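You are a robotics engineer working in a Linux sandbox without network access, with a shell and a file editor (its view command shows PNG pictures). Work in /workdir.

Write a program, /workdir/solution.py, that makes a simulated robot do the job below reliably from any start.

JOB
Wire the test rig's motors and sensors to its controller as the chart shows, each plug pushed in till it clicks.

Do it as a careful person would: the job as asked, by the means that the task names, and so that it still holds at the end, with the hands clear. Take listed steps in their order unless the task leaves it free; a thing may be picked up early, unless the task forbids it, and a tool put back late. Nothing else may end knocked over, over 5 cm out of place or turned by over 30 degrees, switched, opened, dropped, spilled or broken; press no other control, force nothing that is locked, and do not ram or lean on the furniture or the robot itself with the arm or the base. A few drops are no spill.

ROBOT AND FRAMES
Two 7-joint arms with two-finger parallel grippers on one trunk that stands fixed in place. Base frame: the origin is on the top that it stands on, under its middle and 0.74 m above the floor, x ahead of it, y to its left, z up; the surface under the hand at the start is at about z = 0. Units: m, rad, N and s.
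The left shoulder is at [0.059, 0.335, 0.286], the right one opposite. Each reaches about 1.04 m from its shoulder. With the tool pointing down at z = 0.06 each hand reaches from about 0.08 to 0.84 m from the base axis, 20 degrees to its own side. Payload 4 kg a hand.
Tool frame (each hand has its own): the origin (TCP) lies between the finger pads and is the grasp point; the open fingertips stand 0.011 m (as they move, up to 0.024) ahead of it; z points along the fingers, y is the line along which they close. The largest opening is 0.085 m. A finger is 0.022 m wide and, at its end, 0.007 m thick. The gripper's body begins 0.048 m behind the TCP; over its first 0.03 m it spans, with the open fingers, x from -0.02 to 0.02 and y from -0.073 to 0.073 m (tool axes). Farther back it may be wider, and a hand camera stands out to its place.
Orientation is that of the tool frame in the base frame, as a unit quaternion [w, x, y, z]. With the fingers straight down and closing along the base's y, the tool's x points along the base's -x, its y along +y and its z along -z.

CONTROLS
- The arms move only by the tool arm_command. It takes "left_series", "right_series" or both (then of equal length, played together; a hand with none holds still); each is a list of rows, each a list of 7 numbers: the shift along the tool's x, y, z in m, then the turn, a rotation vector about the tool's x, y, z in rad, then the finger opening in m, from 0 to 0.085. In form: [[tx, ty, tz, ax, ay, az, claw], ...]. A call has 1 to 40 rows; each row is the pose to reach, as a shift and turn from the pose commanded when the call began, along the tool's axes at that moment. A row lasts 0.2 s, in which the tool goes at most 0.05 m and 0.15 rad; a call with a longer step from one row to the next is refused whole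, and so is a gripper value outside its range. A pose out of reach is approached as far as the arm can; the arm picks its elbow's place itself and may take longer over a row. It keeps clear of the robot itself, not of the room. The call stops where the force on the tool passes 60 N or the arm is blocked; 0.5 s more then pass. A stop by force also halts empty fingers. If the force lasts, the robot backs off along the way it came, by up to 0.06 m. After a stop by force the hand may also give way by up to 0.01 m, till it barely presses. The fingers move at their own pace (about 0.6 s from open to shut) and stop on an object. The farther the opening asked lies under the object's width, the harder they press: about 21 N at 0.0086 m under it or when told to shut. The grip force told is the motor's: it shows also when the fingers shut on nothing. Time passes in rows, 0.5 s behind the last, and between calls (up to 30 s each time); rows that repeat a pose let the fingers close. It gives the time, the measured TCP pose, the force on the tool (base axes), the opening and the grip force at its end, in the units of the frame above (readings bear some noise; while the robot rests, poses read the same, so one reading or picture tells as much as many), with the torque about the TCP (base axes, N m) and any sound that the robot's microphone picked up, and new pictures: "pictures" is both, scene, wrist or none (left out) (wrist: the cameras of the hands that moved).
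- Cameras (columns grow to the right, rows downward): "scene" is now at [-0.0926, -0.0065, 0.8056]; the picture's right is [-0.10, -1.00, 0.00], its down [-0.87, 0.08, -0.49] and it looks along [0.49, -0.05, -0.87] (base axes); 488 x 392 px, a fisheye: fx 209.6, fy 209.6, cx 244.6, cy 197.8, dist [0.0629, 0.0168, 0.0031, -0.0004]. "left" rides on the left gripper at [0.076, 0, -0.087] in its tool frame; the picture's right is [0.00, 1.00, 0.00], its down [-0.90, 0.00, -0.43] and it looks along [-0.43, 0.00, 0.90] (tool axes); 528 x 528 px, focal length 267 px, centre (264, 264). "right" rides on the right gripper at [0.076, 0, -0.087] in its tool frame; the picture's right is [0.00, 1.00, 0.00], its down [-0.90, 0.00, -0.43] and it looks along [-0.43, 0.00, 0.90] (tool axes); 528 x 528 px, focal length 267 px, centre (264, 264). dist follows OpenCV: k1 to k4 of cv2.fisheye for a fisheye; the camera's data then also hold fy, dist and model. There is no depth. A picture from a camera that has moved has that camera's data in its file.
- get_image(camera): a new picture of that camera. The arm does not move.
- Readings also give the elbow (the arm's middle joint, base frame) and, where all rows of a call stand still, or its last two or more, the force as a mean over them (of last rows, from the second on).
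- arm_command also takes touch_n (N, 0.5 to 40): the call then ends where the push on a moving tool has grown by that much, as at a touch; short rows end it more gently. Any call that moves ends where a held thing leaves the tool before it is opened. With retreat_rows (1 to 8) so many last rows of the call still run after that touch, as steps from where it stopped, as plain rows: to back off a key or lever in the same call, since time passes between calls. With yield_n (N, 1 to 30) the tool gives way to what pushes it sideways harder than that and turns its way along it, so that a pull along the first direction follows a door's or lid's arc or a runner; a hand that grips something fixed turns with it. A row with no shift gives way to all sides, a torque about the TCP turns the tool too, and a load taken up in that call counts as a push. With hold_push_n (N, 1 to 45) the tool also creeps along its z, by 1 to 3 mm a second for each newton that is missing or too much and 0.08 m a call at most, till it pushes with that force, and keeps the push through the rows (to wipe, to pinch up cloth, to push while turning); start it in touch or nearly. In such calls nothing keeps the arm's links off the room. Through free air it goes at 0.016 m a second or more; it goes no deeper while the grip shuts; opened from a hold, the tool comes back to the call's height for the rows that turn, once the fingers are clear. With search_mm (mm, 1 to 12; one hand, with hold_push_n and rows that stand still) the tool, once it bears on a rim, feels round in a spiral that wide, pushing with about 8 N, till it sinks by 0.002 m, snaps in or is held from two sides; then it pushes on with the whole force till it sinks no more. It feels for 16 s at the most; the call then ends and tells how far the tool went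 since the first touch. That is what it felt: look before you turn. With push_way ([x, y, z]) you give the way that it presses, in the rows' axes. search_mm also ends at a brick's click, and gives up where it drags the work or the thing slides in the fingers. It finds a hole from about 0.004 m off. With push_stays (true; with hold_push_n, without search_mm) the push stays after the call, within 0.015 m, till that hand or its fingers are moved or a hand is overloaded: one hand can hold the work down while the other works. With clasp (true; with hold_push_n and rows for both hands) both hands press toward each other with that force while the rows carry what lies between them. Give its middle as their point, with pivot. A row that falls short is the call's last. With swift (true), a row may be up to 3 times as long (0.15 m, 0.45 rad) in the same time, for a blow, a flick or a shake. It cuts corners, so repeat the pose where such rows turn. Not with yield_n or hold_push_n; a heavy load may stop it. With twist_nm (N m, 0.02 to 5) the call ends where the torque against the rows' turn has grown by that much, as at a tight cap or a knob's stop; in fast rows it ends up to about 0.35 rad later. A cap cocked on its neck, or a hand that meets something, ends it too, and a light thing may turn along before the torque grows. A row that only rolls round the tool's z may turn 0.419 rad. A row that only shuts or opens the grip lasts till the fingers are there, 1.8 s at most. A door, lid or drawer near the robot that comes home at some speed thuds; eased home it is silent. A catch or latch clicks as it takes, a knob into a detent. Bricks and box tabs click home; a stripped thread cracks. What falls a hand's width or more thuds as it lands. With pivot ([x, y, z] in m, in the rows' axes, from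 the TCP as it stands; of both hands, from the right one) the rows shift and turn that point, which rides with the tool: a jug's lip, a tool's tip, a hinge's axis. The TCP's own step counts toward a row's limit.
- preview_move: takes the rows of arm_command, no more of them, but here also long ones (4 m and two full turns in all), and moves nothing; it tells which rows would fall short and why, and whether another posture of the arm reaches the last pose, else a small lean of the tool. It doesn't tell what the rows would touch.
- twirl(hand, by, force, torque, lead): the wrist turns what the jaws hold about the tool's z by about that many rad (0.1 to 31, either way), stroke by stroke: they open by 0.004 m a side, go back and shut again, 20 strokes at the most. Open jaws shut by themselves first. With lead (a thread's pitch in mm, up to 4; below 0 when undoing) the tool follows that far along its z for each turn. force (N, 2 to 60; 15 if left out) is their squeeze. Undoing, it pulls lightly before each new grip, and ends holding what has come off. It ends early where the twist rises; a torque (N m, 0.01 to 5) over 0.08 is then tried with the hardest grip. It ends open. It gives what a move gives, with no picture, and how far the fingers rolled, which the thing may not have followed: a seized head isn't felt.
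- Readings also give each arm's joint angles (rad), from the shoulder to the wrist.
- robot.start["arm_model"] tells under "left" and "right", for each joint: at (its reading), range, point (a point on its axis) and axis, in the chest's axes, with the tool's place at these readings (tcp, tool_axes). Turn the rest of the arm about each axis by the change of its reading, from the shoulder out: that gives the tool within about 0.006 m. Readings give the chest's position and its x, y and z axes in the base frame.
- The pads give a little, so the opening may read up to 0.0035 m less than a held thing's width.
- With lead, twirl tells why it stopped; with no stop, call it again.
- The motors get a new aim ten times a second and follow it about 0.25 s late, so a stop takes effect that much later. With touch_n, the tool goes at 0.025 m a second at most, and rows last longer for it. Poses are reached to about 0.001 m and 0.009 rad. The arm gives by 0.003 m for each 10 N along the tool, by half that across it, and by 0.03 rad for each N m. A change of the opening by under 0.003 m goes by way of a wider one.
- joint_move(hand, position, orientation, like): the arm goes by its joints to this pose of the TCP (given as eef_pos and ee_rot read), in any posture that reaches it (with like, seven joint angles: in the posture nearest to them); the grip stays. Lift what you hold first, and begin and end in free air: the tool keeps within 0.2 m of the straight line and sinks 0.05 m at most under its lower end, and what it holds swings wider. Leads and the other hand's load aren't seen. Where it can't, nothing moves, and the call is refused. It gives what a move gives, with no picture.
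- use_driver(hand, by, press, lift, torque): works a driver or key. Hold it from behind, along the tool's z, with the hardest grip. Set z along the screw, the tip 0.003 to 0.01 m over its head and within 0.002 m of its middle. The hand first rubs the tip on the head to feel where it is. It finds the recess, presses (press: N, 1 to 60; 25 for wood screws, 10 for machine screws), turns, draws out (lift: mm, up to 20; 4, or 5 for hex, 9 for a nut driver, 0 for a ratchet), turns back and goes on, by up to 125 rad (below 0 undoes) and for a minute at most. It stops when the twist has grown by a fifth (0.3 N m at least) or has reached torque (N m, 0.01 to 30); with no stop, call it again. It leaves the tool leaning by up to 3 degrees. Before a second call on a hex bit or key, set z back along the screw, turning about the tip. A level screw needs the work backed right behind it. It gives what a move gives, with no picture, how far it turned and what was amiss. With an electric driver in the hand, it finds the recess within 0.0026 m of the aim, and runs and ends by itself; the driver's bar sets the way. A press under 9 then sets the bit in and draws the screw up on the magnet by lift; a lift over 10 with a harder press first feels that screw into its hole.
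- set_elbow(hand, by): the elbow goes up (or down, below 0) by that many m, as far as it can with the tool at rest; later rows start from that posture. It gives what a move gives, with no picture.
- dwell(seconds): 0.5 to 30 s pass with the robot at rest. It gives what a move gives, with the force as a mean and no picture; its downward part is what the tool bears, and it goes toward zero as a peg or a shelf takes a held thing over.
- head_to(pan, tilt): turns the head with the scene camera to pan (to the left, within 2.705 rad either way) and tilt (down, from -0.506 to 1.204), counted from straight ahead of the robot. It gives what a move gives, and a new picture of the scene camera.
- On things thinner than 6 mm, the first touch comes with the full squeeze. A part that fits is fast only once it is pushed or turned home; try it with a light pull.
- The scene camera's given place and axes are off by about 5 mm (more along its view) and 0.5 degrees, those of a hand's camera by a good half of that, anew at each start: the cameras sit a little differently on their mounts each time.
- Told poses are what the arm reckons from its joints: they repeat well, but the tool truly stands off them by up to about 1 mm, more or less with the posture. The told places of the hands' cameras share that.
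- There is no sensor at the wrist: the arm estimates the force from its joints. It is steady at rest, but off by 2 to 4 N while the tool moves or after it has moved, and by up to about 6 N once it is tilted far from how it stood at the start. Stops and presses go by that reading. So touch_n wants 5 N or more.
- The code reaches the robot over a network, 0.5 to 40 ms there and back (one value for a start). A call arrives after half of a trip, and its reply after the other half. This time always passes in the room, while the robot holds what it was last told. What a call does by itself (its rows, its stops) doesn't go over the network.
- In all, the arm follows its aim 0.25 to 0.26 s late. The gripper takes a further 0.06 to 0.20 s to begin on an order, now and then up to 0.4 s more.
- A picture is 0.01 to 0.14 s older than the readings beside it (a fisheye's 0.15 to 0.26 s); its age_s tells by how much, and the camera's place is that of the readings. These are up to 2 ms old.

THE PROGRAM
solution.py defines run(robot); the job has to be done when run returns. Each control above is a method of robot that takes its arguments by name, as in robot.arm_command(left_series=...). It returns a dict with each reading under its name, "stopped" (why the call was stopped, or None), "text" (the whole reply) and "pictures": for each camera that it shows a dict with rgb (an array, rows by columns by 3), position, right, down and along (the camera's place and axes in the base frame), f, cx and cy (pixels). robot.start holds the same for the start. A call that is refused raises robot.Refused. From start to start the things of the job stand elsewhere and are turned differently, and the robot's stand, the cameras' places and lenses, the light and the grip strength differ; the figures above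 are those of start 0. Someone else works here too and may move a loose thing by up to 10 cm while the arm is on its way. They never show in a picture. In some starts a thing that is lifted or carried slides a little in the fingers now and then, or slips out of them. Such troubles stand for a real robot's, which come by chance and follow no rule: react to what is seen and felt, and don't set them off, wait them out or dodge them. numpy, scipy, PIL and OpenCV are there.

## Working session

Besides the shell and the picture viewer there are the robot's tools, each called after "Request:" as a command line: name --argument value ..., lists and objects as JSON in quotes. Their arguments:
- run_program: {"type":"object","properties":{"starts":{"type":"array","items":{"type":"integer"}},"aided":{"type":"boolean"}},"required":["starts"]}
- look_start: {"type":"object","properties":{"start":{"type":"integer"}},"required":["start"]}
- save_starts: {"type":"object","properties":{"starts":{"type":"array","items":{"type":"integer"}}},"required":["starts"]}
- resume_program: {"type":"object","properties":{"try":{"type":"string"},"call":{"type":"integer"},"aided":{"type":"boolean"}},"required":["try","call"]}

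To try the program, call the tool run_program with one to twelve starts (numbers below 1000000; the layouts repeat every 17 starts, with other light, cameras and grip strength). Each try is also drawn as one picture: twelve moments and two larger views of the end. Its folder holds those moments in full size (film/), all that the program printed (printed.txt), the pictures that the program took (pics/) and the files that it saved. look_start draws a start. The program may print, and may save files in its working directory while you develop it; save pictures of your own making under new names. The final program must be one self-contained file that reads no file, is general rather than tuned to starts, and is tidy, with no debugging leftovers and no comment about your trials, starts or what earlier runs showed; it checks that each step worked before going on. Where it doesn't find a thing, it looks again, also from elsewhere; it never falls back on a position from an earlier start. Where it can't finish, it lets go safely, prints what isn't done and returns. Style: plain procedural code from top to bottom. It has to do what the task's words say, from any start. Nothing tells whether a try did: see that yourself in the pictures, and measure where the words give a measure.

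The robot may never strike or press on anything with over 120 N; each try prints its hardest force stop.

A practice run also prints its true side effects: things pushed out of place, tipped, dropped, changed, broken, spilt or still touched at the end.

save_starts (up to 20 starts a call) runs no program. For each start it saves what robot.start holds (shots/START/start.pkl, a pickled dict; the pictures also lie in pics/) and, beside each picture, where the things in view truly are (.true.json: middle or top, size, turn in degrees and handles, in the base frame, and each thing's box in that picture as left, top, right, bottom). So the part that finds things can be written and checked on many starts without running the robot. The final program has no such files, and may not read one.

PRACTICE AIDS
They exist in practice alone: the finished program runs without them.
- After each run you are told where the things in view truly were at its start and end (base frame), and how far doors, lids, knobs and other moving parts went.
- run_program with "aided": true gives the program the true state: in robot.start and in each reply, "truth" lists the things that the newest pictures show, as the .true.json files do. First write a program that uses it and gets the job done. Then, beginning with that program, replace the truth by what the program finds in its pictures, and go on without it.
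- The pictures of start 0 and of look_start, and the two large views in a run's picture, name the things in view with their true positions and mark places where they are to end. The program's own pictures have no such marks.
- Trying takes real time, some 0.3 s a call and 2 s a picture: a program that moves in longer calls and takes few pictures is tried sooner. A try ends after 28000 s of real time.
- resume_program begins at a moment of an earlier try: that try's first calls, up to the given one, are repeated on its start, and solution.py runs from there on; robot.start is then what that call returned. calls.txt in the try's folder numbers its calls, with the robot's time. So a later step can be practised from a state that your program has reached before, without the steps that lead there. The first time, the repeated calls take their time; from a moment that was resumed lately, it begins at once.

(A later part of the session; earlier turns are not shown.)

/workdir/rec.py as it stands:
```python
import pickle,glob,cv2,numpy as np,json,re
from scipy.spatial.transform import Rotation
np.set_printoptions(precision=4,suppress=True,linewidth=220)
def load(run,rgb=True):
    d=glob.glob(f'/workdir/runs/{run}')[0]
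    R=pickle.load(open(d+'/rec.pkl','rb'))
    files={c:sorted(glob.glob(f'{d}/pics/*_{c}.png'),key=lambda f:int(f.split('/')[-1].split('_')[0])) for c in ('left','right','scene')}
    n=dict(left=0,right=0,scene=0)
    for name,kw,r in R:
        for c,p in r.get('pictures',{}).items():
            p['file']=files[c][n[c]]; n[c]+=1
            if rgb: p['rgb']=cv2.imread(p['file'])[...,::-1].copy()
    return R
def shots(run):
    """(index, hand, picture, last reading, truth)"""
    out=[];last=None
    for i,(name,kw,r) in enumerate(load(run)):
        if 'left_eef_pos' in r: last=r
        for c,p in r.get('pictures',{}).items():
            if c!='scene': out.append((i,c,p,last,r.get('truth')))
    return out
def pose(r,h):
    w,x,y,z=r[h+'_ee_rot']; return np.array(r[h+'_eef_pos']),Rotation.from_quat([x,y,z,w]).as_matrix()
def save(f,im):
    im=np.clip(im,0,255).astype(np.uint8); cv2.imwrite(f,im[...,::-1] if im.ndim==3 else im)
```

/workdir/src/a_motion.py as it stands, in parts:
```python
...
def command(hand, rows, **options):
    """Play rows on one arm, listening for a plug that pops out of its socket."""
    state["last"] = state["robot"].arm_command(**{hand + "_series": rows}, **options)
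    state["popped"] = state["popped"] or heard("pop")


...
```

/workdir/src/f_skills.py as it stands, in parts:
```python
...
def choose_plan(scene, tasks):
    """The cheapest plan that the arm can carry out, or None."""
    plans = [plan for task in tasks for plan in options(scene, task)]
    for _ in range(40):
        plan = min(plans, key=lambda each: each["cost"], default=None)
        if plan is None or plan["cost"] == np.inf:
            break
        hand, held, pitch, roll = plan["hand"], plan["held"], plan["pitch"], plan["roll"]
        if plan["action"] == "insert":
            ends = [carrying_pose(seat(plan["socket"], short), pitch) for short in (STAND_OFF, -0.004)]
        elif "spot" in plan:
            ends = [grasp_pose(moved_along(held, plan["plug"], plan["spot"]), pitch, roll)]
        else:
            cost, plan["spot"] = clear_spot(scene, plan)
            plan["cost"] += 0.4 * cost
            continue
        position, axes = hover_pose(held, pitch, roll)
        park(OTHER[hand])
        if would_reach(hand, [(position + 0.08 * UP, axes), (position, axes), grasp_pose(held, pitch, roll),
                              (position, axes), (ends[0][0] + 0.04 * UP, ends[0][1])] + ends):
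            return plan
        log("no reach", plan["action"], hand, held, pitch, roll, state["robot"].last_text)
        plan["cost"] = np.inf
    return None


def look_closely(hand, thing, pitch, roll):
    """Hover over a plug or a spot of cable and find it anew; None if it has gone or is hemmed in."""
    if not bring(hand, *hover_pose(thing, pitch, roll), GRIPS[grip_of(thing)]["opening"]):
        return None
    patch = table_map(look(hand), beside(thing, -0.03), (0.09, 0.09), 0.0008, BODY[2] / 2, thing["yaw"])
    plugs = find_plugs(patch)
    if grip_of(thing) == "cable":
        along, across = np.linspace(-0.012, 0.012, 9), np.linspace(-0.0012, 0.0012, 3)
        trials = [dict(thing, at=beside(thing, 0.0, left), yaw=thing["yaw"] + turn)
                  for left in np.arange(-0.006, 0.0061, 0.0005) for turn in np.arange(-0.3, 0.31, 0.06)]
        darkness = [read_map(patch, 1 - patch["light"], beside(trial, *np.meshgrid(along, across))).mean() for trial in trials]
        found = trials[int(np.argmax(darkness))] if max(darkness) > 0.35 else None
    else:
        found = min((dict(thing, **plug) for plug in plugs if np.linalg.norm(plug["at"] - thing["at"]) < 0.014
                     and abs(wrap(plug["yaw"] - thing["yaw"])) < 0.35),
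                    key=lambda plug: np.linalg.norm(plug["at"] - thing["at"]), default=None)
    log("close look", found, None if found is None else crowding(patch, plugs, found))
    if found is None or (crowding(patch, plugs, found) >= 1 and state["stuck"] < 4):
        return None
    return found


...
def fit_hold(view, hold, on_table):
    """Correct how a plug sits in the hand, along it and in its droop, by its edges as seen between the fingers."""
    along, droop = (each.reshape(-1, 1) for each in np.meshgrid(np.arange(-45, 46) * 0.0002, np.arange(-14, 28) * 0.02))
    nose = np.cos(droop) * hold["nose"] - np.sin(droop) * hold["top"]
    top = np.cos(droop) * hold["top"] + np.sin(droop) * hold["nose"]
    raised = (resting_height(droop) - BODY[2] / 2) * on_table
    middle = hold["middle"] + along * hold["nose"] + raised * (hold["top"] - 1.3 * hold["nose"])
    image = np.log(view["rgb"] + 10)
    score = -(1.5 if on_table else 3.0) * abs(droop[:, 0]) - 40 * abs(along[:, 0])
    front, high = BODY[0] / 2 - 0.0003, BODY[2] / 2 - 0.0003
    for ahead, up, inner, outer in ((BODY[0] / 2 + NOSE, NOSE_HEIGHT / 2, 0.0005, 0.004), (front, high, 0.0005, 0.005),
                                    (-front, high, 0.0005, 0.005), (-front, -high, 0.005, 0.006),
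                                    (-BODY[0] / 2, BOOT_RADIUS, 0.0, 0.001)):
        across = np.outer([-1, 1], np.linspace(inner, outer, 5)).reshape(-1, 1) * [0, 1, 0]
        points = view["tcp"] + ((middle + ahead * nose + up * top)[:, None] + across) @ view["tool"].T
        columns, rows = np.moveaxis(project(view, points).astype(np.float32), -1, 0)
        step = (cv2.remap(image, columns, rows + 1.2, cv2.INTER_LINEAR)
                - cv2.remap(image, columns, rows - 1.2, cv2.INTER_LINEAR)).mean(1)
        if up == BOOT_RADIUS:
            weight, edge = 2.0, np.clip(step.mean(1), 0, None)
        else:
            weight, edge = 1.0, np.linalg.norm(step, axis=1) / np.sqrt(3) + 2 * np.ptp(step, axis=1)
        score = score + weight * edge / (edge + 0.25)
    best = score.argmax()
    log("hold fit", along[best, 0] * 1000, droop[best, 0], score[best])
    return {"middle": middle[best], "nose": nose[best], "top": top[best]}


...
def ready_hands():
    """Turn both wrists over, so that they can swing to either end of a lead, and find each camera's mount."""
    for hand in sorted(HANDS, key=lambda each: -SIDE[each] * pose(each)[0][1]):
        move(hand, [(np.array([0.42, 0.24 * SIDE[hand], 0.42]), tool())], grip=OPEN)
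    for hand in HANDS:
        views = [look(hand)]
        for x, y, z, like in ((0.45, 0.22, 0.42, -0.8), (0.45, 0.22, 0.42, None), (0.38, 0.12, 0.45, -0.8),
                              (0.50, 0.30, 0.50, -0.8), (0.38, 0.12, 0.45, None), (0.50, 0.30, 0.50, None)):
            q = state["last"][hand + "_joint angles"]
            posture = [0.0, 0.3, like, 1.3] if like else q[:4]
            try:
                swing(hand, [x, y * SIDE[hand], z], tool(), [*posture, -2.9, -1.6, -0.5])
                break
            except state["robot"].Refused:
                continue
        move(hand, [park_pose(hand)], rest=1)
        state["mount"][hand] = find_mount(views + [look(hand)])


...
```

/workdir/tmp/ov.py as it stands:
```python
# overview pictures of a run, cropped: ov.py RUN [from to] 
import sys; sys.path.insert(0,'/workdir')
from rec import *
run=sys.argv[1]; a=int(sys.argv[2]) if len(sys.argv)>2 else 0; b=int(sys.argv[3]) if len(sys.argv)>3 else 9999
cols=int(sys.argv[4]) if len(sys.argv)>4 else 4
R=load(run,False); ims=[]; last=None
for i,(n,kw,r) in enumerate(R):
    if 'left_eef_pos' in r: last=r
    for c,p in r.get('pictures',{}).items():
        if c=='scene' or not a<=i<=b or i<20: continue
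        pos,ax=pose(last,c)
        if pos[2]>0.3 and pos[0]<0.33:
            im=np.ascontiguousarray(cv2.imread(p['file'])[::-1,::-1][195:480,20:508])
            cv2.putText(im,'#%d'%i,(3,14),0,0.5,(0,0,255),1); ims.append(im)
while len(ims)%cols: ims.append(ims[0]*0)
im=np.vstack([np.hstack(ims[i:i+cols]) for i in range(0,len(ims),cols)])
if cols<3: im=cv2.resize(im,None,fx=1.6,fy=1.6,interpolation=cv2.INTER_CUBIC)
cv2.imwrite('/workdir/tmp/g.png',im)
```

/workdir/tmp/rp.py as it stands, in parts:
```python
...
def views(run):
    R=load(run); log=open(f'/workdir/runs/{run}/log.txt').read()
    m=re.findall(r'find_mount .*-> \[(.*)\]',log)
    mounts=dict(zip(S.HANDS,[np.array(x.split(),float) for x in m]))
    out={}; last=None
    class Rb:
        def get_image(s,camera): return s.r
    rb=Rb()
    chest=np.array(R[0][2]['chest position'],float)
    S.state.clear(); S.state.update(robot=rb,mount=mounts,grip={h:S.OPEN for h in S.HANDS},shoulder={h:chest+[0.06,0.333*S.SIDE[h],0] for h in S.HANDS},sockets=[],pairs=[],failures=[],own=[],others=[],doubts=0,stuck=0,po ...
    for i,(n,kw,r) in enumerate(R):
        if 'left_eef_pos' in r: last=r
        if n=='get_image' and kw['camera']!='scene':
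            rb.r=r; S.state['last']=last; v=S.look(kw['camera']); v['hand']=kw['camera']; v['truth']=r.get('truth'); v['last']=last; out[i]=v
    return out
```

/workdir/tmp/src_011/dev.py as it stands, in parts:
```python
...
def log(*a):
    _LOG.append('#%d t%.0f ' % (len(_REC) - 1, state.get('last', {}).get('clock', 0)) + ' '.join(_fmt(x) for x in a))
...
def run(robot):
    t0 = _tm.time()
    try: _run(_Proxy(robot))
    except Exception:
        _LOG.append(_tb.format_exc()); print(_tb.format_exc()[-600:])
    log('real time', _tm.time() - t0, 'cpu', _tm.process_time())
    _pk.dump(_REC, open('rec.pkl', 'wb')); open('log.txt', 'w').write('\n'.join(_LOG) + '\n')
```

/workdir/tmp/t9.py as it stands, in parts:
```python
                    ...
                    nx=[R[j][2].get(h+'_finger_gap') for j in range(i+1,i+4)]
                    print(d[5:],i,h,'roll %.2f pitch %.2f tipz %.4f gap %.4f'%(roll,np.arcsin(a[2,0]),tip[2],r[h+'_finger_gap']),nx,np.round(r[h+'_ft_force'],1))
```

Request:
run_program --starts '[3,4,5,6,8,10,12,13,14,15,16]' --aided true

```text
start 3: the program ran to its end; ended at 539 s after 293 calls; force stops 0; side effects: none; picture: runs/012_start3/film.png
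truly, at the start (base frame, m): black lead middle [0.166, 0.038, 0.003]; lead plug middle [0.202, 0.256, 0.007], turned -9.0 degrees; lead plug middle [0.129, -0.181, 0.007], turned 171.0 degrees; black lead middle [0.233, 0.103, 0.003]; lead plug middle [0.243, 0.324, 0.007], turned -3.0 degrees; lead plug middle [0.223, -0.119, 0.007], turned 177.0 degrees; black lead middle [0.269, 0.052, 0.003]; lead plug middle [0.277, 0.273, 0.007], turned -2.0 degrees; lead plug middle [0.261, -0.169, 0.007], turned 178.0 degrees; black lead middle [0.333, 0.166, 0.004]; lead plug middle [0.352, 0.386, 0.007], turned -5.0 degrees; lead plug middle [0.316, -0.054, 0.007], turned 175.0 degrees; black lead middle [0.333, 0.009, 0.004]; lead plug middle [0.344, 0.228, 0.007], turned -7.0 degrees; lead plug middle [0.32, -0.212, 0.007], turned 175.0 degrees; test rig middle [0.436, 0.014, 0.043], turned -89.0 degrees
truly, at the end (base frame, m): black lead middle [0.26, 0.167, 0.017]; lead plug middle [0.365, 0.047, 0.036], turned -89.0 degrees; black lead middle [0.271, -0.12, 0.017]; lead plug middle [0.365, 0.013, 0.036], turned -89.0 degrees; black lead middle [0.257, 0.159, 0.028]; lead plug middle [0.362, 0.199, 0.036], turned -90.0 degrees; lead plug middle [0.365, 0.079, 0.036], turned 91.0 degrees; black lead middle [0.28, -0.019, 0.017]; lead plug middle [0.366, -0.019, 0.036], turned -90.0 degrees; lead plug middle [0.367, -0.122, 0.036], turned -90.0 degrees; black lead middle [0.28, -0.122, 0.021]; lead plug middle [0.366, -0.052, 0.036], turned -90.0 degrees
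[1, 1, 1, 1, 1, 1, 1, 1, 1, 1]

start 4: the program ran to its end; ended at 506 s after 282 calls; force stops 0; side effects: none; picture: runs/012_start4/film.png
truly, at the start (base frame, m): black lead middle [0.136, 0.151, 0.003]; lead plug middle [0.145, -0.07, 0.007], turned -178.0 degrees; black lead middle [0.191, 0.169, 0.003]; lead plug middle [0.192, -0.052, 0.007], turned -180.0 degrees; black lead middle [0.231, 0.056, 0.003]; lead plug middle [0.21, 0.277, 0.007], turned 6.0 degrees; lead plug middle [0.256, -0.164, 0.007], turned -171.0 degrees; black lead middle [0.248, 0.147, 0.003]; lead plug middle [0.237, 0.369, 0.007], turned 2.0 degrees; lead plug middle [0.269, -0.073, 0.007], turned -170.0 degrees; black lead middle [0.304, 0.088, 0.003]; lead plug middle [0.304, 0.31, 0.007], turned 0.0 degrees; lead plug middle [0.303, -0.133, 0.007], turned 180.0 degrees; wiring chart middle [0.582, 0.056, 0.133], turned -92.0 degrees; test rig middle [0.393, 0.102, 0.043], turned -90.0 degrees; cleaning caddy middle [0.33, 0.585, 0.023], turned -90.0 degrees
truly, at the end (base frame, m): black lead middle [0.153, 0.228, 0.012]; lead plug middle [0.127, 0.41, 0.007], turned -26.0 degrees; lead plug middle [0.323, 0.134, 0.036], turned -90.0 degrees; black lead middle [0.209, 0.227, 0.016]; lead plug middle [0.321, 0.287, 0.036], turned -90.0 degrees; lead plug middle [0.322, 0.167, 0.036], turned -90.0 degrees; black lead middle [0.225, -0.032, 0.016]; lead plug middle [0.323, 0.101, 0.036], turned -89.0 degrees; lead plug middle [0.322, -0.163, 0.036], turned -90.0 degrees; black lead middle [0.242, 0.076, 0.023]; lead plug middle [0.323, 0.069, 0.036], turned -91.0 degrees; lead plug middle [0.323, -0.034, 0.036], turned -90.0 degrees; black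 lead middle [0.214, -0.02, 0.018]; lead plug middle [0.323, 0.036, 0.036], turned -91.0 degrees; lead plug middle [0.323, -0.099, 0.036], turned -90.0 degrees
[0, 1, 1, 1, 1, 1, 1, 1, 1, 1]

start 5: the program ran to its end; ended at 604 s after 324 calls; force stops 0; side effects: none; picture: runs/012_start5/film.png
truly, at the start (base frame, m): black lead middle [0.194, 0.157, 0.003]; lead plug middle [0.216, 0.377, 0.007], turned -6.0 degrees; lead plug middle [0.172, -0.064, 0.007], turned 174.0 degrees; black lead middle [0.257, 0.148, 0.003]; lead plug middle [0.271, 0.37, 0.007], turned -4.0 degrees; lead plug middle [0.244, -0.073, 0.007], turned 177.0 degrees; black lead middle [0.26, 0.046, 0.003]; lead plug middle [0.275, 0.267, 0.007], turned -4.0 degrees; lead plug middle [0.244, -0.175, 0.007], turned 176.0 degrees; black lead middle [0.317, -0.013, 0.003]; lead plug middle [0.319, 0.209, 0.007], turned -1.0 degrees; lead plug middle [0.314, -0.234, 0.007], turned 179.0 degrees; black lead middle [0.347, 0.07, 0.003]; lead plug middle [0.356, 0.292, 0.007], turned -2.0 degrees; lead plug middle [0.337, -0.151, 0.007], turned 178.0 degrees; test rig middle [0.452, 0.042, 0.043], turned -89.0 degrees
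truly, at the end (base frame, m): black lead middle [0.275, 0.192, 0.02]; lead plug middle [0.382, 0.074, 0.036], turned -89.0 degrees; black lead middle [0.267, 0.167, 0.016]; lead plug middle [0.378, 0.226, 0.036], turned -89.0 degrees; lead plug middle [0.381, 0.107, 0.036], turned -89.0 degrees; black lead middle [0.287, -0.096, 0.02]; lead plug middle [0.383, 0.04, 0.036], turned -88.0 degrees; black lead middle [0.28, -0.037, 0.014]; lead plug middle [0.383, 0.008, 0.036], turned -89.0 degrees; black lead middle [0.285, -0.059, 0.016]; lead plug middle [0.384, -0.026, 0.036], turned -89.0 degrees
[1, 1, 1, 1, 1, 1, 1, 1, 1, 1]

start 6: the program ran to its end; ended at 766 s after 469 calls; force stops 0; side effects: none; picture: runs/012_start6/film.png
truly, at the start (base frame, m): black lead middle [0.212, -0.131, 0.003]; lead plug middle [0.174, 0.087, 0.007], turned 10.0 degrees; black lead middle [0.222, 0.063, 0.003]; lead plug middle [0.2, 0.283, 0.007], turned 6.0 degrees; lead plug middle [0.244, -0.158, 0.007], turned -174.0 degrees; black lead middle [0.263, -0.005, 0.003]; lead plug middle [0.254, 0.216, 0.007], turned 2.0 degrees; lead plug middle [0.272, -0.227, 0.007], turned -178.0 degrees; black lead middle [0.312, 0.014, 0.004]; lead plug middle [0.307, 0.235, 0.007], turned 0.0 degrees; lead plug middle [0.338, -0.206, 0.007], turned -167.0 degrees; black lead middle [0.322, -0.074, 0.003]; lead plug middle [0.342, 0.147, 0.007], turned -5.0 degrees; lead plug middle [0.302, -0.294, 0.007], turned 175.0 degrees; wiring chart middle [0.63, -0.086, 0.133], turned -93.0 degrees; test rig middle [0.447, -0.011, 0.043], turned -91.0 degrees
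truly, at the end (base frame, m): black lead middle [0.283, 0.133, 0.022]; lead plug middle [0.375, 0.022, 0.036], turned -89.0 degrees; black lead middle [0.265, 0.129, 0.018]; black lead middle [0.278, -0.143, 0.016]; lead plug middle [0.376, -0.01, 0.036], turned -90.0 degrees; lead plug middle [0.374, -0.275, 0.036], turned -91.0 degrees; black lead middle [0.289, -0.029, 0.025]; lead plug middle [0.374, -0.042, 0.036], turned -95.0 degrees; lead plug middle [0.374, -0.144, 0.036], turned -95.0 degrees; black lead middle [0.275, -0.124, 0.019]; lead plug middle [0.376, -0.076, 0.036], turned -91.0 degrees; lead plug middle [0.374, -0.21, 0.036], turned -90.0 degrees
[1, 1, 1, 1, 1, 1, 1, 1, 1, 1]

start 8: the program ran to its end; ended at 676 s after 352 calls; force stops 0; side effects: none; picture: runs/012_start8/film.png
truly, at the start (base frame, m): black lead middle [0.204, -0.099, 0.003]; lead plug middle [0.196, 0.122, 0.007], turned 2.0 degrees; lead plug middle [0.211, -0.321, 0.007], turned -178.0 degrees; black lead middle [0.234, 0.007, 0.003]; lead plug middle [0.24, 0.228, 0.007], turned -2.0 degrees; lead plug middle [0.228, -0.215, 0.007], turned 178.0 degrees; black lead middle [0.26, -0.111, 0.003]; lead plug middle [0.269, 0.11, 0.007], turned -2.0 degrees; lead plug middle [0.251, -0.333, 0.007], turned 178.0 degrees; black lead middle [0.308, -0.101, 0.003]; lead plug middle [0.304, 0.121, 0.007], turned 1.0 degrees; lead plug middle [0.312, -0.322, 0.007], turned -179.0 degrees; black lead middle [0.335, -0.026, 0.003]; lead plug middle [0.323, 0.195, 0.007], turned 3.0 degrees; lead plug middle [0.347, -0.247, 0.007], turned -177.0 degrees; test rig middle [0.436, -0.05, 0.043], turned -90.0 degrees
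truly, at the end (base frame, m): black lead middle [0.269, -0.177, 0.022]; lead plug middle [0.37, -0.048, 0.036], turned -91.0 degrees; lead plug middle [0.365, -0.313, 0.036], turned -92.0 degrees; black lead middle [0.269, 0.103, 0.016]; lead plug middle [0.373, 0.217, 0.036], turned -90.0 degrees; lead plug middle [0.369, -0.014, 0.036], turned -94.0 degrees; black lead middle [0.257, -0.153, 0.017]; lead plug middle [0.369, -0.081, 0.036], turned -91.0 degrees; lead plug middle [0.366, -0.184, 0.036], turned -91.0 degrees; black lead middle [0.268, -0.145, 0.014]; lead plug middle [0.368, -0.114, 0.036], turned -94.0 degrees; lead plug middle [0.366, -0.248, 0.036], turned -92.0 degrees; black lead middle [0.287, 0.028, 0.016]
[1, 1, 1, 1, 1, 1, 1, 1, 1, 1]

start 10: the program ran to its end; ended at 785 s after 407 calls; force stops 0; side effects: none; picture: runs/012_start10/film.png
truly, at the start (base frame, m): black lead middle [0.127, -0.02, 0.003]; lead plug middle [0.137, 0.201, 0.007], turned -3.0 degrees; lead plug middle [0.117, -0.242, 0.007], turned 177.0 degrees; black lead middle [0.231, 0.022, 0.003]; lead plug middle [0.266, 0.24, 0.007], turned -8.0 degrees; lead plug middle [0.194, -0.194, 0.007], turned 177.0 degrees; black lead middle [0.297, -0.183, 0.004]; lead plug middle [0.329, 0.035, 0.007], turned -7.0 degrees; lead plug middle [0.277, -0.402, 0.007], turned -178.0 degrees; black lead middle [0.229, -0.096, 0.003]; lead plug middle [0.268, 0.122, 0.007], turned -10.0 degrees; lead plug middle [0.186, -0.313, 0.007], turned 167.0 degrees; black lead middle [0.296, -0.077, 0.003]; lead plug middle [0.296, 0.143, 0.007], turned -8.0 degrees; lead plug middle [0.298, -0.298, 0.007], turned 173.0 degrees; wiring chart middle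 [0.59, -0.074, 0.133], turned -91.0 degrees
truly, at the end (base frame, m): black lead middle [0.224, 0.034, 0.015]; black lead middle [0.258, 0.058, 0.031]; lead plug middle [0.34, -0.096, 0.036], turned -89.0 degrees; black lead middle [0.23, -0.211, 0.017]; lead plug middle [0.34, -0.161, 0.036], turned -92.0 degrees; lead plug middle [0.343, -0.296, 0.036], turned -90.0 degrees; black lead middle [0.274, -0.2, 0.028]; lead plug middle [0.346, -0.361, 0.036], turned -89.0 degrees; lead plug middle [0.338, -0.063, 0.037], turned -90.0 degrees; black lead middle [0.23, -0.187, 0.015]; lead plug middle [0.341, -0.129, 0.036], turned -89.0 degrees; lead plug middle [0.341, -0.231, 0.036], turned -88.0 degrees
[1, 1, 1, 1, 1, 1, 1, 1, 1, 1]

start 12: the program ran to its end; ended at 170 s after 220 calls; force stops 0; side effects: none; picture: runs/012_start12/film.png
truly, at the start (base frame, m): black lead middle [0.169, 0.128, 0.003]; lead plug middle [0.2, 0.347, 0.007], turned -8.0 degrees; lead plug middle [0.137, -0.092, 0.007], turned 172.0 degrees; black lead middle [0.236, 0.218, 0.003]; lead plug middle [0.228, 0.439, 0.007], turned 2.0 degrees; lead plug middle [0.246, -0.004, 0.007], turned -177.0 degrees; black lead middle [0.246, 0.033, 0.003]; lead plug middle [0.273, 0.253, 0.007], turned -7.0 degrees; lead plug middle [0.219, -0.187, 0.007], turned 173.0 degrees; black lead middle [0.284, 0.054, 0.003]; lead plug middle [0.312, 0.274, 0.007], turned -7.0 degrees; lead plug middle [0.256, -0.166, 0.007], turned 173.0 degrees; black lead middle [0.377, -0.02, 0.003]; lead plug middle [0.34, 0.198, 0.007], turned 10.0 degrees; lead plug middle [0.414, -0.239, 0.007], turned -170.0 degrees; cleaning caddy middle [0.38, 0.585, 0.023], turned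 -90.0 degrees
truly, at the end (base frame, m): black lead middle [0.169, 0.128, 0.003]; lead plug middle [0.2, 0.347, 0.007], turned -8.0 degrees; lead plug middle [0.137, -0.092, 0.007], turned 172.0 degrees; black lead middle [0.236, 0.218, 0.003]; lead plug middle [0.246, -0.004, 0.007], turned -177.0 degrees; black lead middle [0.246, 0.033, 0.003]; lead plug middle [0.273, 0.253, 0.007], turned -7.0 degrees; lead plug middle [0.219, -0.187, 0.007], turned 173.0 degrees; black lead middle [0.284, 0.054, 0.003]; lead plug middle [0.256, -0.166, 0.007], turned 173.0 degrees; black lead middle [0.377, -0.02, 0.003]; lead plug middle [0.414, -0.239, 0.007], turned -170.0 degrees; wiring chart middle [0.64, 0.094, 0.133], turned -90.0 degrees; test rig middle [0.46, 0.131, 0.043], turned -85.0 degrees
[0, 0, 0, 0, 0, 0, 0, 0, 0, 0]

start 13: the program ran to its end; ended at 830 s after 477 calls; force stops 0; side effects: none; picture: runs/012_start13/film.png
truly, at the start (base frame, m): black lead middle [0.208, -0.038, 0.003]; lead plug middle [0.215, 0.181, 0.007], turned -4.0 degrees; lead plug middle [0.216, -0.258, 0.007], turned -176.0 degrees; black lead middle [0.191, 0.065, 0.005]; lead plug middle [0.156, 0.283, 0.007], turned 9.0 degrees; lead plug middle [0.238, -0.149, 0.007], turned -157.0 degrees; black lead middle [0.285, 0.091, 0.003]; lead plug middle [0.271, 0.311, 0.007], turned 9.0 degrees; lead plug middle [0.291, -0.13, 0.007], turned -177.0 degrees; black lead middle [0.259, 0.001, 0.003]; lead plug middle [0.245, 0.222, 0.007], turned 10.0 degrees; lead plug middle [0.252, -0.22, 0.007], turned 177.0 degrees; black lead middle [0.337, -0.008, 0.003]; lead plug middle [0.325, 0.213, 0.007], turned 3.0 degrees; lead plug middle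 [0.35, -0.229, 0.007], turned -177.0 degrees; test rig middle [0.455, 0.023, 0.043], turned -89.0 degrees
truly, at the end (base frame, m): black lead middle [0.299, 0.136, 0.018]; lead plug middle [0.382, 0.207, 0.036], turned -89.0 degrees; lead plug middle [0.384, 0.088, 0.036], turned -88.0 degrees; black lead middle [0.286, 0.181, 0.017]; lead plug middle [0.379, 0.287, 0.036], turned -89.0 degrees; lead plug middle [0.384, 0.055, 0.036], turned -89.0 degrees; black lead middle [0.272, -0.051, 0.017]; lead plug middle [0.385, -0.01, 0.036], turned -90.0 degrees; lead plug middle [0.387, -0.113, 0.036], turned -89.0 degrees; black lead middle [0.29, -0.109, 0.017]; lead plug middle [0.385, 0.022, 0.036], turned -89.0 degrees; lead plug middle [0.389, -0.243, 0.036], turned -89.0 degrees; black lead middle [0.274, -0.111, 0.018]; lead plug middle [0.386, -0.043, 0.036], turned -89.0 degrees; lead plug middle [0.386, -0.178, 0.036], turned -89.0 degrees
[1, 1, 1, 1, 1, 1, 1, 1, 1, 1]

start 14: the program ran to its end; ended at 546 s after 320 calls; force stops 0; side effects: none; picture: runs/012_start14/film.png
truly, at the start (base frame, m): black lead middle [0.155, -0.022, 0.003]; lead plug middle [0.129, 0.198, 0.007], turned 7.0 degrees; lead plug middle [0.18, -0.242, 0.007], turned -173.0 degrees; black lead middle [0.243, 0.04, 0.003]; lead plug middle [0.248, 0.261, 0.007], turned -1.0 degrees; lead plug middle [0.239, -0.181, 0.007], turned 179.0 degrees; black lead middle [0.318, -0.141, 0.004]; lead plug middle [0.372, 0.073, 0.007], turned -21.0 degrees; lead plug middle [0.291, -0.36, 0.007], turned 175.0 degrees; black lead middle [0.315, -0.168, 0.003]; lead plug middle [0.31, 0.044, 0.007], turned -18.0 degrees; lead plug middle [0.346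, -0.383, 0.007], turned -179.0 degrees; black lead middle [0.347, -0.033, 0.003]; lead plug middle [0.364, 0.187, 0.007], turned -12.0 degrees; lead plug middle [0.325, -0.252, 0.007], turned 169.0 degrees; test rig middle [0.464, 0.003, 0.043], turned -90.0 degrees
truly, at the end (base frame, m): black lead middle [0.289, 0.156, 0.02]; black lead middle [0.28, 0.127, 0.016]; black lead middle [0.295, -0.131, 0.02]; lead plug middle [0.393, 0.003, 0.036], turned -89.0 degrees; lead plug middle [0.394, -0.262, 0.036], turned -91.0 degrees; black lead middle [0.279, -0.086, 0.019]; lead plug middle [0.394, -0.03, 0.036], turned -90.0 degrees; lead plug middle [0.394, -0.132, 0.036], turned -90.0 degrees; black lead middle [0.295, -0.102, 0.017]; lead plug middle [0.394, -0.063, 0.036], turned -90.0 degrees; lead plug middle [0.395, -0.197, 0.036], turned -90.0 degrees
[1, 1, 1, 1, 1, 1, 1, 1, 1, 1]

start 15: the program ran to its end; ended at 699 s after 397 calls; force stops 0; side effects: none; picture: runs/012_start15/film.png
truly, at the start (base frame, m): black lead middle [0.203, -0.055, 0.003]; lead plug middle [0.211, 0.166, 0.007], turned 0.0 degrees; lead plug middle [0.189, -0.276, 0.007], turned 176.0 degrees; black lead middle [0.227, 0.077, 0.003]; lead plug middle [0.229, 0.299, 0.007], turned -1.0 degrees; lead plug middle [0.223, -0.144, 0.007], turned 179.0 degrees; black lead middle [0.279, -0.011, 0.003]; lead plug middle [0.252, 0.209, 0.007], turned 7.0 degrees; lead plug middle [0.305, -0.231, 0.007], turned -173.0 degrees; black lead middle [0.326, 0.14, 0.003]; lead plug middle [0.349, 0.36, 0.007], turned -6.0 degrees; lead plug middle [0.302, -0.08, 0.007], turned 174.0 degrees; black lead middle [0.341, 0.052, 0.003]; lead plug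 middle [0.328, 0.273, 0.007], turned 7.0 degrees; lead plug middle [0.35, -0.169, 0.007], turned -177.0 degrees; test rig middle [0.456, 0.08, 0.043], turned -92.0 degrees
truly, at the end (base frame, m): black lead middle [0.287, 0.238, 0.019]; lead plug middle [0.387, 0.115, 0.036], turned -92.0 degrees; black lead middle [0.286, -0.05, 0.021]; lead plug middle [0.386, 0.082, 0.036], turned -91.0 degrees; black lead middle [0.268, -0.009, 0.018]; lead plug middle [0.385, 0.049, 0.036], turned -92.0 degrees; black lead middle [0.269, -0.051, 0.015]; lead plug middle [0.384, 0.016, 0.036], turned -92.0 degrees; black lead middle [0.28, 0.19, 0.015]; lead plug middle [0.391, 0.267, 0.036], turned -91.0 degrees; lead plug middle [0.385, 0.148, 0.036], turned -92.0 degrees
[1, 1, 1, 1, 1, 1, 1, 1, 1, 1]

start 16: the program ran to its end; ended at 493 s after 275 calls; force stops 0; side effects: none; picture: runs/012_start16/film.png
truly, at the start (base frame, m): black lead middle [0.177, 0.103, 0.003]; lead plug middle [0.157, -0.117, 0.007], turned 175.0 degrees; black lead middle [0.226, 0.033, 0.003]; lead plug middle [0.236, -0.189, 0.007], turned -177.0 degrees; black lead middle [0.298, -0.067, 0.003]; lead plug middle [0.327, -0.286, 0.007], turned -172.0 degrees; black lead middle [0.308, 0.074, 0.004]; lead plug middle [0.292, 0.294, 0.007], turned 3.0 degrees; lead plug middle [0.352, -0.143, 0.007], turned -159.0 degrees; black lead middle [0.333, 0.009, 0.003]; lead plug middle [0.336, 0.23, 0.007], turned -1.0 degrees; lead plug middle [0.33, -0.212, 0.007], turned -179.0 degrees; wiring chart middle [0.638, -0.022, 0.133], turned -90.0 degrees; test rig middle [0.448, -0.022, 0.043], turned -87.0 degrees; cleaning caddy middle [0.38, 0.485,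 0.023], turned -90.0 degrees
truly, at the end (base frame, m): black lead middle [0.267, 0.121, 0.02]; lead plug middle [0.365, 0.24, 0.036], turned -87.0 degrees; lead plug middle [0.376, 0.008, 0.036], turned -88.0 degrees; black lead middle [0.26, 0.096, 0.016]; lead plug middle [0.37, 0.16, 0.036], turned -88.0 degrees; lead plug middle [0.375, 0.041, 0.036], turned -88.0 degrees; black lead middle [0.267, -0.107, 0.017]; lead plug middle [0.379, -0.058, 0.036], turned -87.0 degrees; lead plug middle [0.384, -0.16, 0.036], turned -88.0 degrees; black lead middle [0.284, -0.16, 0.022]; lead plug middle [0.378, -0.026, 0.036], turned -87.0 degrees; lead plug middle [0.388, -0.29, 0.036], turned -88.0 degrees; black lead middle [0.274, -0.148, 0.016]; lead plug middle [0.38, -0.091, 0.036], turned -87.0 degrees; lead plug middle [0.385, -0.225, 0.036], turned -88.0 degrees
[1, 1, 1, 1, 1, 1, 1, 1, 1, 1]
```

```bash
cd /workdir; cat > tmp/lg.py <<'E'
# compact log: lg.py RUN [from to]; plain successes are shortened
import sys,re
run=sys.argv[1]; a=int(sys.argv[2]) if len(sys.argv)>2 else 0; b=int(sys.argv[3]) if len(sys.argv)>3 else 9999
def num(m):
    v=float(m.group(0)); return ('%.3f'%v if abs(v)<0.5 else '%.2f'%v if abs(v)<3 else '%.1f'%v).rstrip('0').replace('0.','.',1) if abs(v)<1 else ('%.2f'%v if abs(v)<3 else '%.1f'%v)
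def short(s):
    s=re.sub(r'-?\d+\.\d+',num,s); s=re.sub(r'\s+',' ',s)
    return s.replace('[ ','[').replace(' ]',']').replace('True','T').replace('False','F').replace(' None','').replace('{at:','').replace(' .006]',']').replace(' .007]',']')
out=[]; cur=[]; pend=[]
for l in open(f'/workdir/runs/{run}/log.txt'):
    m=re.match(r'#(\d+) (t\d+ )?(.*)',l)
    if not m: out.append(l.rstrip()); continue
    i=int(m.group(1)); t=m.group(3)
    if not a<=i<=b or t.startswith(('find_mount','real time')): continue
    if t.startswith('PLAN'):
        out.append(' | '.join(cur)); t=re.sub(r' sure:[\d.]+','',t[5:]).replace('socket','s').replace('cost','c').replace('yaw:','')
        cur=['#%d '%i+short(t).replace('}','')]+pend; pend=[]
    elif t.startswith('totals'): pend.append(short(t).replace('totals','tot'))
    elif t.startswith('survey'):
        n=re.findall(r'\d+',t)
        if n[0]!=n[1]: pend.append('%s/%s'%tuple(n))
    elif t.startswith('board'):
        v=[abs(float(x)) for x in re.findall(r'-?\d+\.\d*',t)]
        if max(v)>8: pend.append(short(t))
    elif t.startswith('close look'):
        c=t.split()[-1]
        if c=='None' or float(c)>0.15: cur.append('cl '+short(c if c!='None' else 'none'))
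    elif t.startswith('gap'):
        v=[float(x) for x in re.findall(r'-?\d+\.\d+',t)]
        if not 0.0145<v[0]<0.0154: cur.append('gap %.4f'%v[0]+(' tips %.4f'%v[1] if len(v)>1 else ''))
    elif t.startswith('hold fit'):
        v=[float(x) for x in t.split()[2:]]
        if abs(v[0])>2 or abs(v[1])>0.07: cur.append(short(t[5:]))
    elif t.startswith('mouth'):
        v=[abs(float(x)) for x in re.findall(r'-?\d+\.\d*',t)]
        if not v or max(v)>3.5: cur.append(short(t) if v else 'no mouth')
    elif t.startswith('entry'):
        if 'False' in t: cur.append('rim '+short(t.split()[2]))
    elif t.startswith('press'): cur.append('p'+short(t.split()[3])+t.split()[4][0])
    elif t.startswith('search'): cur.append('s'+short(t.split()[1]))
    elif t.startswith('arm_command'):
        x=[w for w in ('left the tool','pop','thud','out of reach','blocked','passes','drags','slides') if w in t]
        if x: cur.append('*'+','.join(x)+'*'+(t[t.index('(row'):][:70] if '(row' in t and 'out of reach' in t else ''))
    elif t.startswith('empty'):
        if 'True' in t: cur.append(short(t))
    elif t.startswith('no reach'): pend.append(short(t)[:70]+'..'+short(t[t.index('(row'):])[:50] if '(row' in t else short(t)[:70])
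    elif t.startswith('END'): cur.append('ok' if 'True' in t else 'FAIL')
    else: cur.append(short(t)[:110])
out.append(' | '.join(cur+pend))
print('\n'.join(o[:420] for o in out if o))
E
for s in 3 4 10 12; do echo "== $s"; python3 tmp/lg.py 012_start$s; done
```

```text
== 3
#29 insert left [.319 -.209] -1.66 p .08 r .1 s -.202 c .269 T | gap 0.0155 tips 0.0053 | gap 0.0155 | rim 11.1 | s5.4 | p4.1F | s1.59 | ok
#56 shift right [.339 .19] 1.28 by:boot p .08 r . s -.068 c 1.18 T [.294 .19] 1.62 | tot [1.80 18.7 18.8] .86 | cl .393 | gap 0.0076 tips 0.0051
#70 insert right [.292 .19] 1.65 p .08 r . s -.068 c .4 T | tot [-.471 18.9 19.8] .91 | cl .259 | gap 0.0155 tips 0.0047 | gap 0.0155 | p-.91T | ok
#95 insert left [.273 -.101] -1.16 p .08 r . s -.137 c .98 T | cl .25 | p-.58T | ok
#118 insert right [.321 .242] 1.21 p . r . s -.035 c .048 T | tot [1.53 6.2 21.2] .77 | p.65T | ok
#141 insert left [.222 -.116] -1.63 p .08 r . s -.267 c 2.41 T | p2.73F | s.62 | ok
#164 insert right [.226 .105] 1.57 p .08 r . s -.002 c .062 T | tot [1.18 20.8 20.9] .7 | p-.317T | ok
#187 insert right [.277 .269] 1.37 p .08 r . s .183 c 2.89 T | draw .7 .3 [.349 .361 .251] | p-.78T | ok
#211 insert left [.246 .022] -1.98 p .08 r . s .064 c .241 T | tot [4.4 21.0 21.0] 4.1 | cl .4 | fit 5.4 -.12 3.3 | p-.65T | ok
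#233 insert right [.203 .254] 1.45 p .08 r . s .263 c 4.1 T | cl .196 | draw .7 .3 [.269 .362 .251] | p.46T | ok
#261 insert left [.17 -.005] -1.24 p .08 r . s .031 c . T | tot [.6] .6 | p.414T | ok
== 4
#29 shift left [.303 -.133] -1.54 p .3 r .42 s -.195 c 1.33 T [.198 -.148] -2.08 | gap 0.0160 tips 0.0101
#43 insert left [.199 -.145] -2.02 p .08 r . s -.195 c .61 T | p-.02T | ok
#66 insert right [.296 .264] 1.18 p .18 r . s -.061 c .06 T | tot [2.00 5.0 21.8] .83 | p.485T | ok
#93 insert left [.269 -.073] -1.37 p .08 r . s -.13 c 1.42 T | p.179T | ok
#117 insert right [.24 .347] 1.59 p .08 r . s -.029 c . T | tot [1.78 15.6 21.4] .75 | p.6T | ok
#140 insert left [.255 -.164] -1.39 p .08 r . s -.261 c 1.93 T | rim 8.6 | s-.05 | ok
#167 insert right [.212 .203] 1.37 p .08 r . s .005 c . T | tot [1.35 20.9 21.1] .75 | p-.11T | ok
#194 insert right [.194 .381] 1.50 p .18 r .22 s .19 c 3.6 T | no reach insert right [.194 .381] yaw:1.50 sure:.88} .08 .1 right hand..(row 1: the arm would meet the other arm; short by | gap 0.0160 tips 0.0062 | draw .7 .3 [.264 .452 .251] | gap 0.0156 | s4.8 | p4.4F | s2.31 | p.9T | ok
#226 insert left [.195 .088] -.74 p .08 r . s .07 c .143 T | tot [1.67 20.9 21.0] 1.37 | cl .205 | p-.97T | ok
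#248 insert left [.144 -.067] -1.53 p .08 r . s .038 c 5.2 T | p-.151T | ok | NO PLAN | NO PLAN | NO PLAN | NO PLAN | NO PLAN | NO PLAN | tot [12.] 12.0 | tot [12.] 12.0 | tot [12.] 12.0 | tot [12.] 12.0 | tot [12.] 12.0 | tot [12.] 12.0
== 10
#28 insert left [.276 -.396] -1.56 p .18 r . s -.2 c .473 T | p2.01F | s.297 | ok
#51 shift right [.282 -.085 .002] .94 by:cable p . r . s -.066 c 4.3 T [.285 -.018] .93 | tot [2.67 21.3 21.8] 1.44 | cl 1.45
#57 shift right [.286 -.086 .002] .91 by:cable p . r . s -.066 c 5.9 T [.288 -.005] .79 | tot [-.441 16.1 20.6] 1.14 | cl 1.79
#63 shift right [.285 -.086 .002] .96 by:cable p . r . s -.066 c 6.4 T [.288 -.005] .79 | tot [-1.10 20.7 21.7] .85 | cl 1.67
#69 shift right [.285 -.085 .002] .96 by:cable p . r . s -.066 c 7.2 T [.288 -.005] .79 | tot [-.94 20.4 21.8] .87 | cl 2.12
#75 shift right [.284 -.086 .002] .92 by:cable p . r . s -.066 c 7.6 T [.288 -.005] .79 | tot [-.92 20.9 21.7] 1. | cl 1.45 | gap 0.0033 tips 0.0033
#90 insert left [.295 -.011] .6 p .08 r . s -.066 c .098 T | tot [.317 16.2 18.9] .98 | cl .304 | p.117F | s-.383 | ok
#115 shift left [.284 -.224 .002] -1.41 by:cable p . r . s -.135 c 1.98 T [.255 -.379] -1.66 | gap 0.0030 tips 0.0004
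#130 insert left [.26 -.38] -1.65 p .08 r .1 s -.135 c 1.58 T | gap 0.0155 tips 0.0052 | gap 0.0155 | s1.76 | p1.56F | s1.06 | ok
#158 insert right [.286 .08] 1.19 p .08 r . s -.033 c . T | tot [1.78 9.8 21.5] .9 | p-.98T | ok
#185 insert right [.269 .24] 1.42 p .08 r . s .001 c 2.72 T | p-.66T | ok
#207 shift left [.127 -.202] -1.56 p .08 r . s -.264 c 1.14 T [.262 -.157] -.371 | tot [4.9 15.0 21.2] 4.4
#221 shift left [.232 -.168] -.53 p .08 r . s -.264 c .96 F [.262 -.078] .57 | tot [12.5 21.0 21.1] 12.0 | cl .223
#235 shift left [.249 -.095] .258 by:boot p .08 r . s -.264 c .7 F [.249 -.05] .76 | tot [12.5 20.9 21.0] 12.0 | cl .17 | gap 0.0085 tips 0.0050
#249 shift right [.26 .105] 1.15 p .08 r . s -.264 c .403 F [.26 .15] 1.18 | tot [10.7 12.5 21.1] 3.0
#263 insert right [.261 .148] 1.21 p . r . s -.264 c .048 T | tot [9.3 12.5 18.2] 3.0 | p-.381T | ok
#285 insert right [.138 .2] 1.56 p .08 r . s .186 c 3.8 T | p-.374T | ok
#309 insert left [.116 -.239] -1.50 p .18 r . s .067 c .292 T | tot [6.6 13.9 21.0] .6 | cl .304 | p-1.22T | ok
#333 shift right [.182 -.143] 1.06 p -.15 r . s .266 c 4.8 T [.182 -.083] 1.30 | cl .4
#346 insert right [.181 -.097] 1.36 p . r . s .266 c 3.7 T | draw .7 .3 [.271 .252 .251] | p-.59T | ok
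#374 insert left [.085 -.173] -2.70 p .08 r . s .034 c .027 T | tot [12.] 12.0 | cl .223 | rim 10.5 | s3.1 | p2.78F | s.2 | ok
== 12
REFUSED joint_move it found no way there; nothing moved | lift rig .022 .051 | rig gap .046
#54 insert left [.414 -.237] -1.40 p .08 r . s -.202 c .336 T | *blocked* | *out of reach*(row 1: joint 1 at its end (1 is at the shoulder); short by 0.034 m an | *out of reach*(row 1: joint 1 at its end (1 is at the shoulder); short by 0.04 m and | *out of reach*(row 1: joint 1 at its end (1 is at the shoulder); short by 0.039 m an | *out of reach*(row 1: joint 1 at its end (1 is at the shoulder); short by 0.025 m a
```

```bash
cd /workdir && python3 tmp/ov.py 012_start10 40 400 3 && cp tmp/g.png tmp/g1.png; grep -v find_mount runs/012_start12/log.txt | cut -c1-260 | head -24; python3 - <<'E'
from rec import *
R=load('012_start12',False)
for i,(n,kw,r) in enumerate(R[:75]):
    if 'left_eef_pos' in r and n!='get_image' and (i<14 or i>50): print(i,n,r['left_eef_pos'],r['left_joint angles'],r['right_eef_pos'])
    elif 'refused' in r: print(i,n,kw)
E
```

```text
#4 REFUSED joint_move it found no way there; nothing moved
#26 t55 board [-0.2381 -0.9475] -7.6911
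#26 t55 survey 10 of 10
#26 t55 lift rig 0.0218 0.0509
#30 t65 rig gap 0.0459
#50 t93 board [-1.9238 -0.1616] -0.8408
#50 t93 survey 10 of 10
#52 t95 board [1.0049 0.3037] -1.1415
#52 t95 survey 10 of 10
#54 t106 PLAN insert left {at:[ 0.4138 -0.2373  0.0065] yaw:-1.4044 sure:0.9112} p 0.0800 r 0.0000 socket -0.2020 cost 0.3361 True None
#55 arm_command stopped=stopped in row 20 (left hand): the arm was blocked; the commanded pose is now the measured one | stopped in row 20 (left hand): the arm was blocked; the commanded pose is now the measured one
#56 arm_command stopped=None | left hand out of reach, approached as far as the arm can: row 1 (row 1: joint 1 at its end (1 is at the shoulder); short by 0.034 m and 0.122 rad)
#57 t117 survey 2 of 10
#58 arm_command stopped=None | left hand out of reach, approached as far as the arm can: row 1 (row 1: joint 1 at its end (1 is at the shoulder); short by 0.04 m and 0.122 rad)
#59 t119 survey 2 of 10
#60 arm_command stopped=None | left hand out of reach, approached as far as the arm can: row 1 (row 1: joint 1 at its end (1 is at the shoulder); short by 0.039 m and 0.105 rad)
#61 t121 survey 2 of 10
#62 arm_command stopped=None | left hand out of reach, approached as far as the arm can: row 1 (row 1: joint 1 at its end (1 is at the shoulder); short by 0.025 m and 0.122 rad)
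#63 t123 survey 2 of 10
#64 t123 no reach shift left {at:[ 0.4123 -0.2403  0.0065] yaw:-1.4644 sure:0.9614 by:boot} 0.0800 0.0000 left hand would fall short: row 1, 2, 3, 4, 5, 6 (row 1: joint 1 at its end (1 is at the shoulder); short by 0.132 m and 0.506 rad; another posture of the
#65 t123 no reach shift left {at:[ 0.4123 -0.2403  0.0065] yaw:-1.4644 sure:0.9614 by:boot} 0.0000 0.0000 left hand would fall short: row 1, 2, 3, 4, 5, 6 (row 1: joint 1 at its end (1 is at the shoulder); short by 0.134 m and 0.576 rad; another posture of the
#66 t123 no reach insert left {at:[ 0.4123 -0.2403  0.0065] yaw:-1.4644 sure:0.9614} 0.0800 0.0000 left hand would fall short: row 1, 2, 3, 4, 5, 6, 7 (row 1: joint 1 at its end (1 is at the shoulder); short by 0.132 m and 0.506 rad; another posture of the arm
#67 t123 no reach insert left {at:[ 0.4123 -0.2403  0.0065] yaw:-1.4644 sure:0.9614} 0.0000 0.0000 left hand would fall short: row 1, 2, 3, 4, 5, 6, 7 (row 1: joint 1 at its end (1 is at the shoulder); short by 0.134 m and 0.576 rad; another posture of the arm
#68 t123 no reach insert left {at:[ 0.4123 -0.2403  0.0065] yaw:-1.4644 sure:0.9614} 0.0800 0.1000 left hand would fall short: row 1, 2, 3, 4, 5, 6, 7 (row 1: joint 1 at its end (1 is at the shoulder); short by 0.133 m and 0.541 rad; another posture of the arm
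0 start [0.4115, 0.4389, 0.2672] [0.559, 0.284, 1.105, 1.808, -0.271, 1.215, -2.515] [0.3765, -0.0027, 0.3585]
1 arm_command [0.4198, 0.2401, 0.421] [1.243, 0.271, 1.367, 1.374, -0.265, 1.703, -3.061] [0.3764, -0.0027, 0.3582]
2 arm_command [0.4201, 0.2403, 0.42] [1.239, 0.271, 1.365, 1.377, -0.267, 1.703, -3.058] [0.4196, -0.2396, 0.4201]
4 joint_move {'hand': 'left', 'position': [0.45, 0.22, 0.42], 'orientation': [0.0, 0.0, 1.0, 0.0], 'like': [0.0, 0.3, -0.8, 1.3, -2.9, -1.6, -0.5]}
5 joint_move [0.45, 0.2196, 0.4203] [2.751, -0.284, 2.265, 1.264, -2.927, -1.691, -0.438] [0.4196, -0.2397, 0.42]
6 arm_command [0.5497, 0.24, 0.5802] [2.026, -0.206, 1.395, 1.22, -2.564, -1.342, -0.525] [0.4196, -0.2397, 0.42]
9 joint_move [0.5496, 0.2403, 0.5799] [2.026, -0.208, 1.395, 1.222, -2.564, -1.342, -0.525] [0.4504, -0.2199, 0.4196]
10 arm_command [0.5496, 0.2402, 0.5799] [2.026, -0.208, 1.395, 1.222, -2.564, -1.342, -0.525] [0.5501, -0.2406, 0.5805]
12 arm_command [0.5496, 0.2402, 0.58] [2.026, -0.208, 1.395, 1.222, -2.564, -1.342, -0.525] [0.2096, 0.0201, 0.4208]
51 arm_command [0.5496, 0.2399, 0.58] [2.028, -0.208, 1.396, 1.22, -2.564, -1.344, -0.525] [0.2665, 0.1163, 0.3509]
53 arm_command [0.5496, 0.2399, 0.58] [2.028, -0.208, 1.396, 1.22, -2.564, -1.344, -0.525] [0.5488, -0.2393, 0.5811]
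55 arm_command [0.4544, -0.1263, 0.2113] [3.081, -1.04, 1.634, 1.658, -1.979, -0.955, -0.394] [0.549, -0.2383, 0.5808]
56 arm_command [0.4544, -0.1262, 0.2112] [3.081, -1.04, 1.634, 1.658, -1.979, -0.955, -0.394] [0.5489, -0.2383, 0.5808]
58 arm_command [0.4544, -0.1262, 0.2112] [3.081, -1.04, 1.634, 1.658, -1.979, -0.955, -0.394] [0.5489, -0.2383, 0.5808]
60 arm_command [0.4544, -0.1262, 0.2112] [3.081, -1.04, 1.634, 1.658, -1.979, -0.955, -0.394] [0.5489, -0.2383, 0.5808]
62 arm_command [0.4544, -0.1262, 0.2112] [3.081, -1.04, 1.634, 1.658, -1.979, -0.955, -0.394] [0.5489, -0.2383, 0.5808]
```

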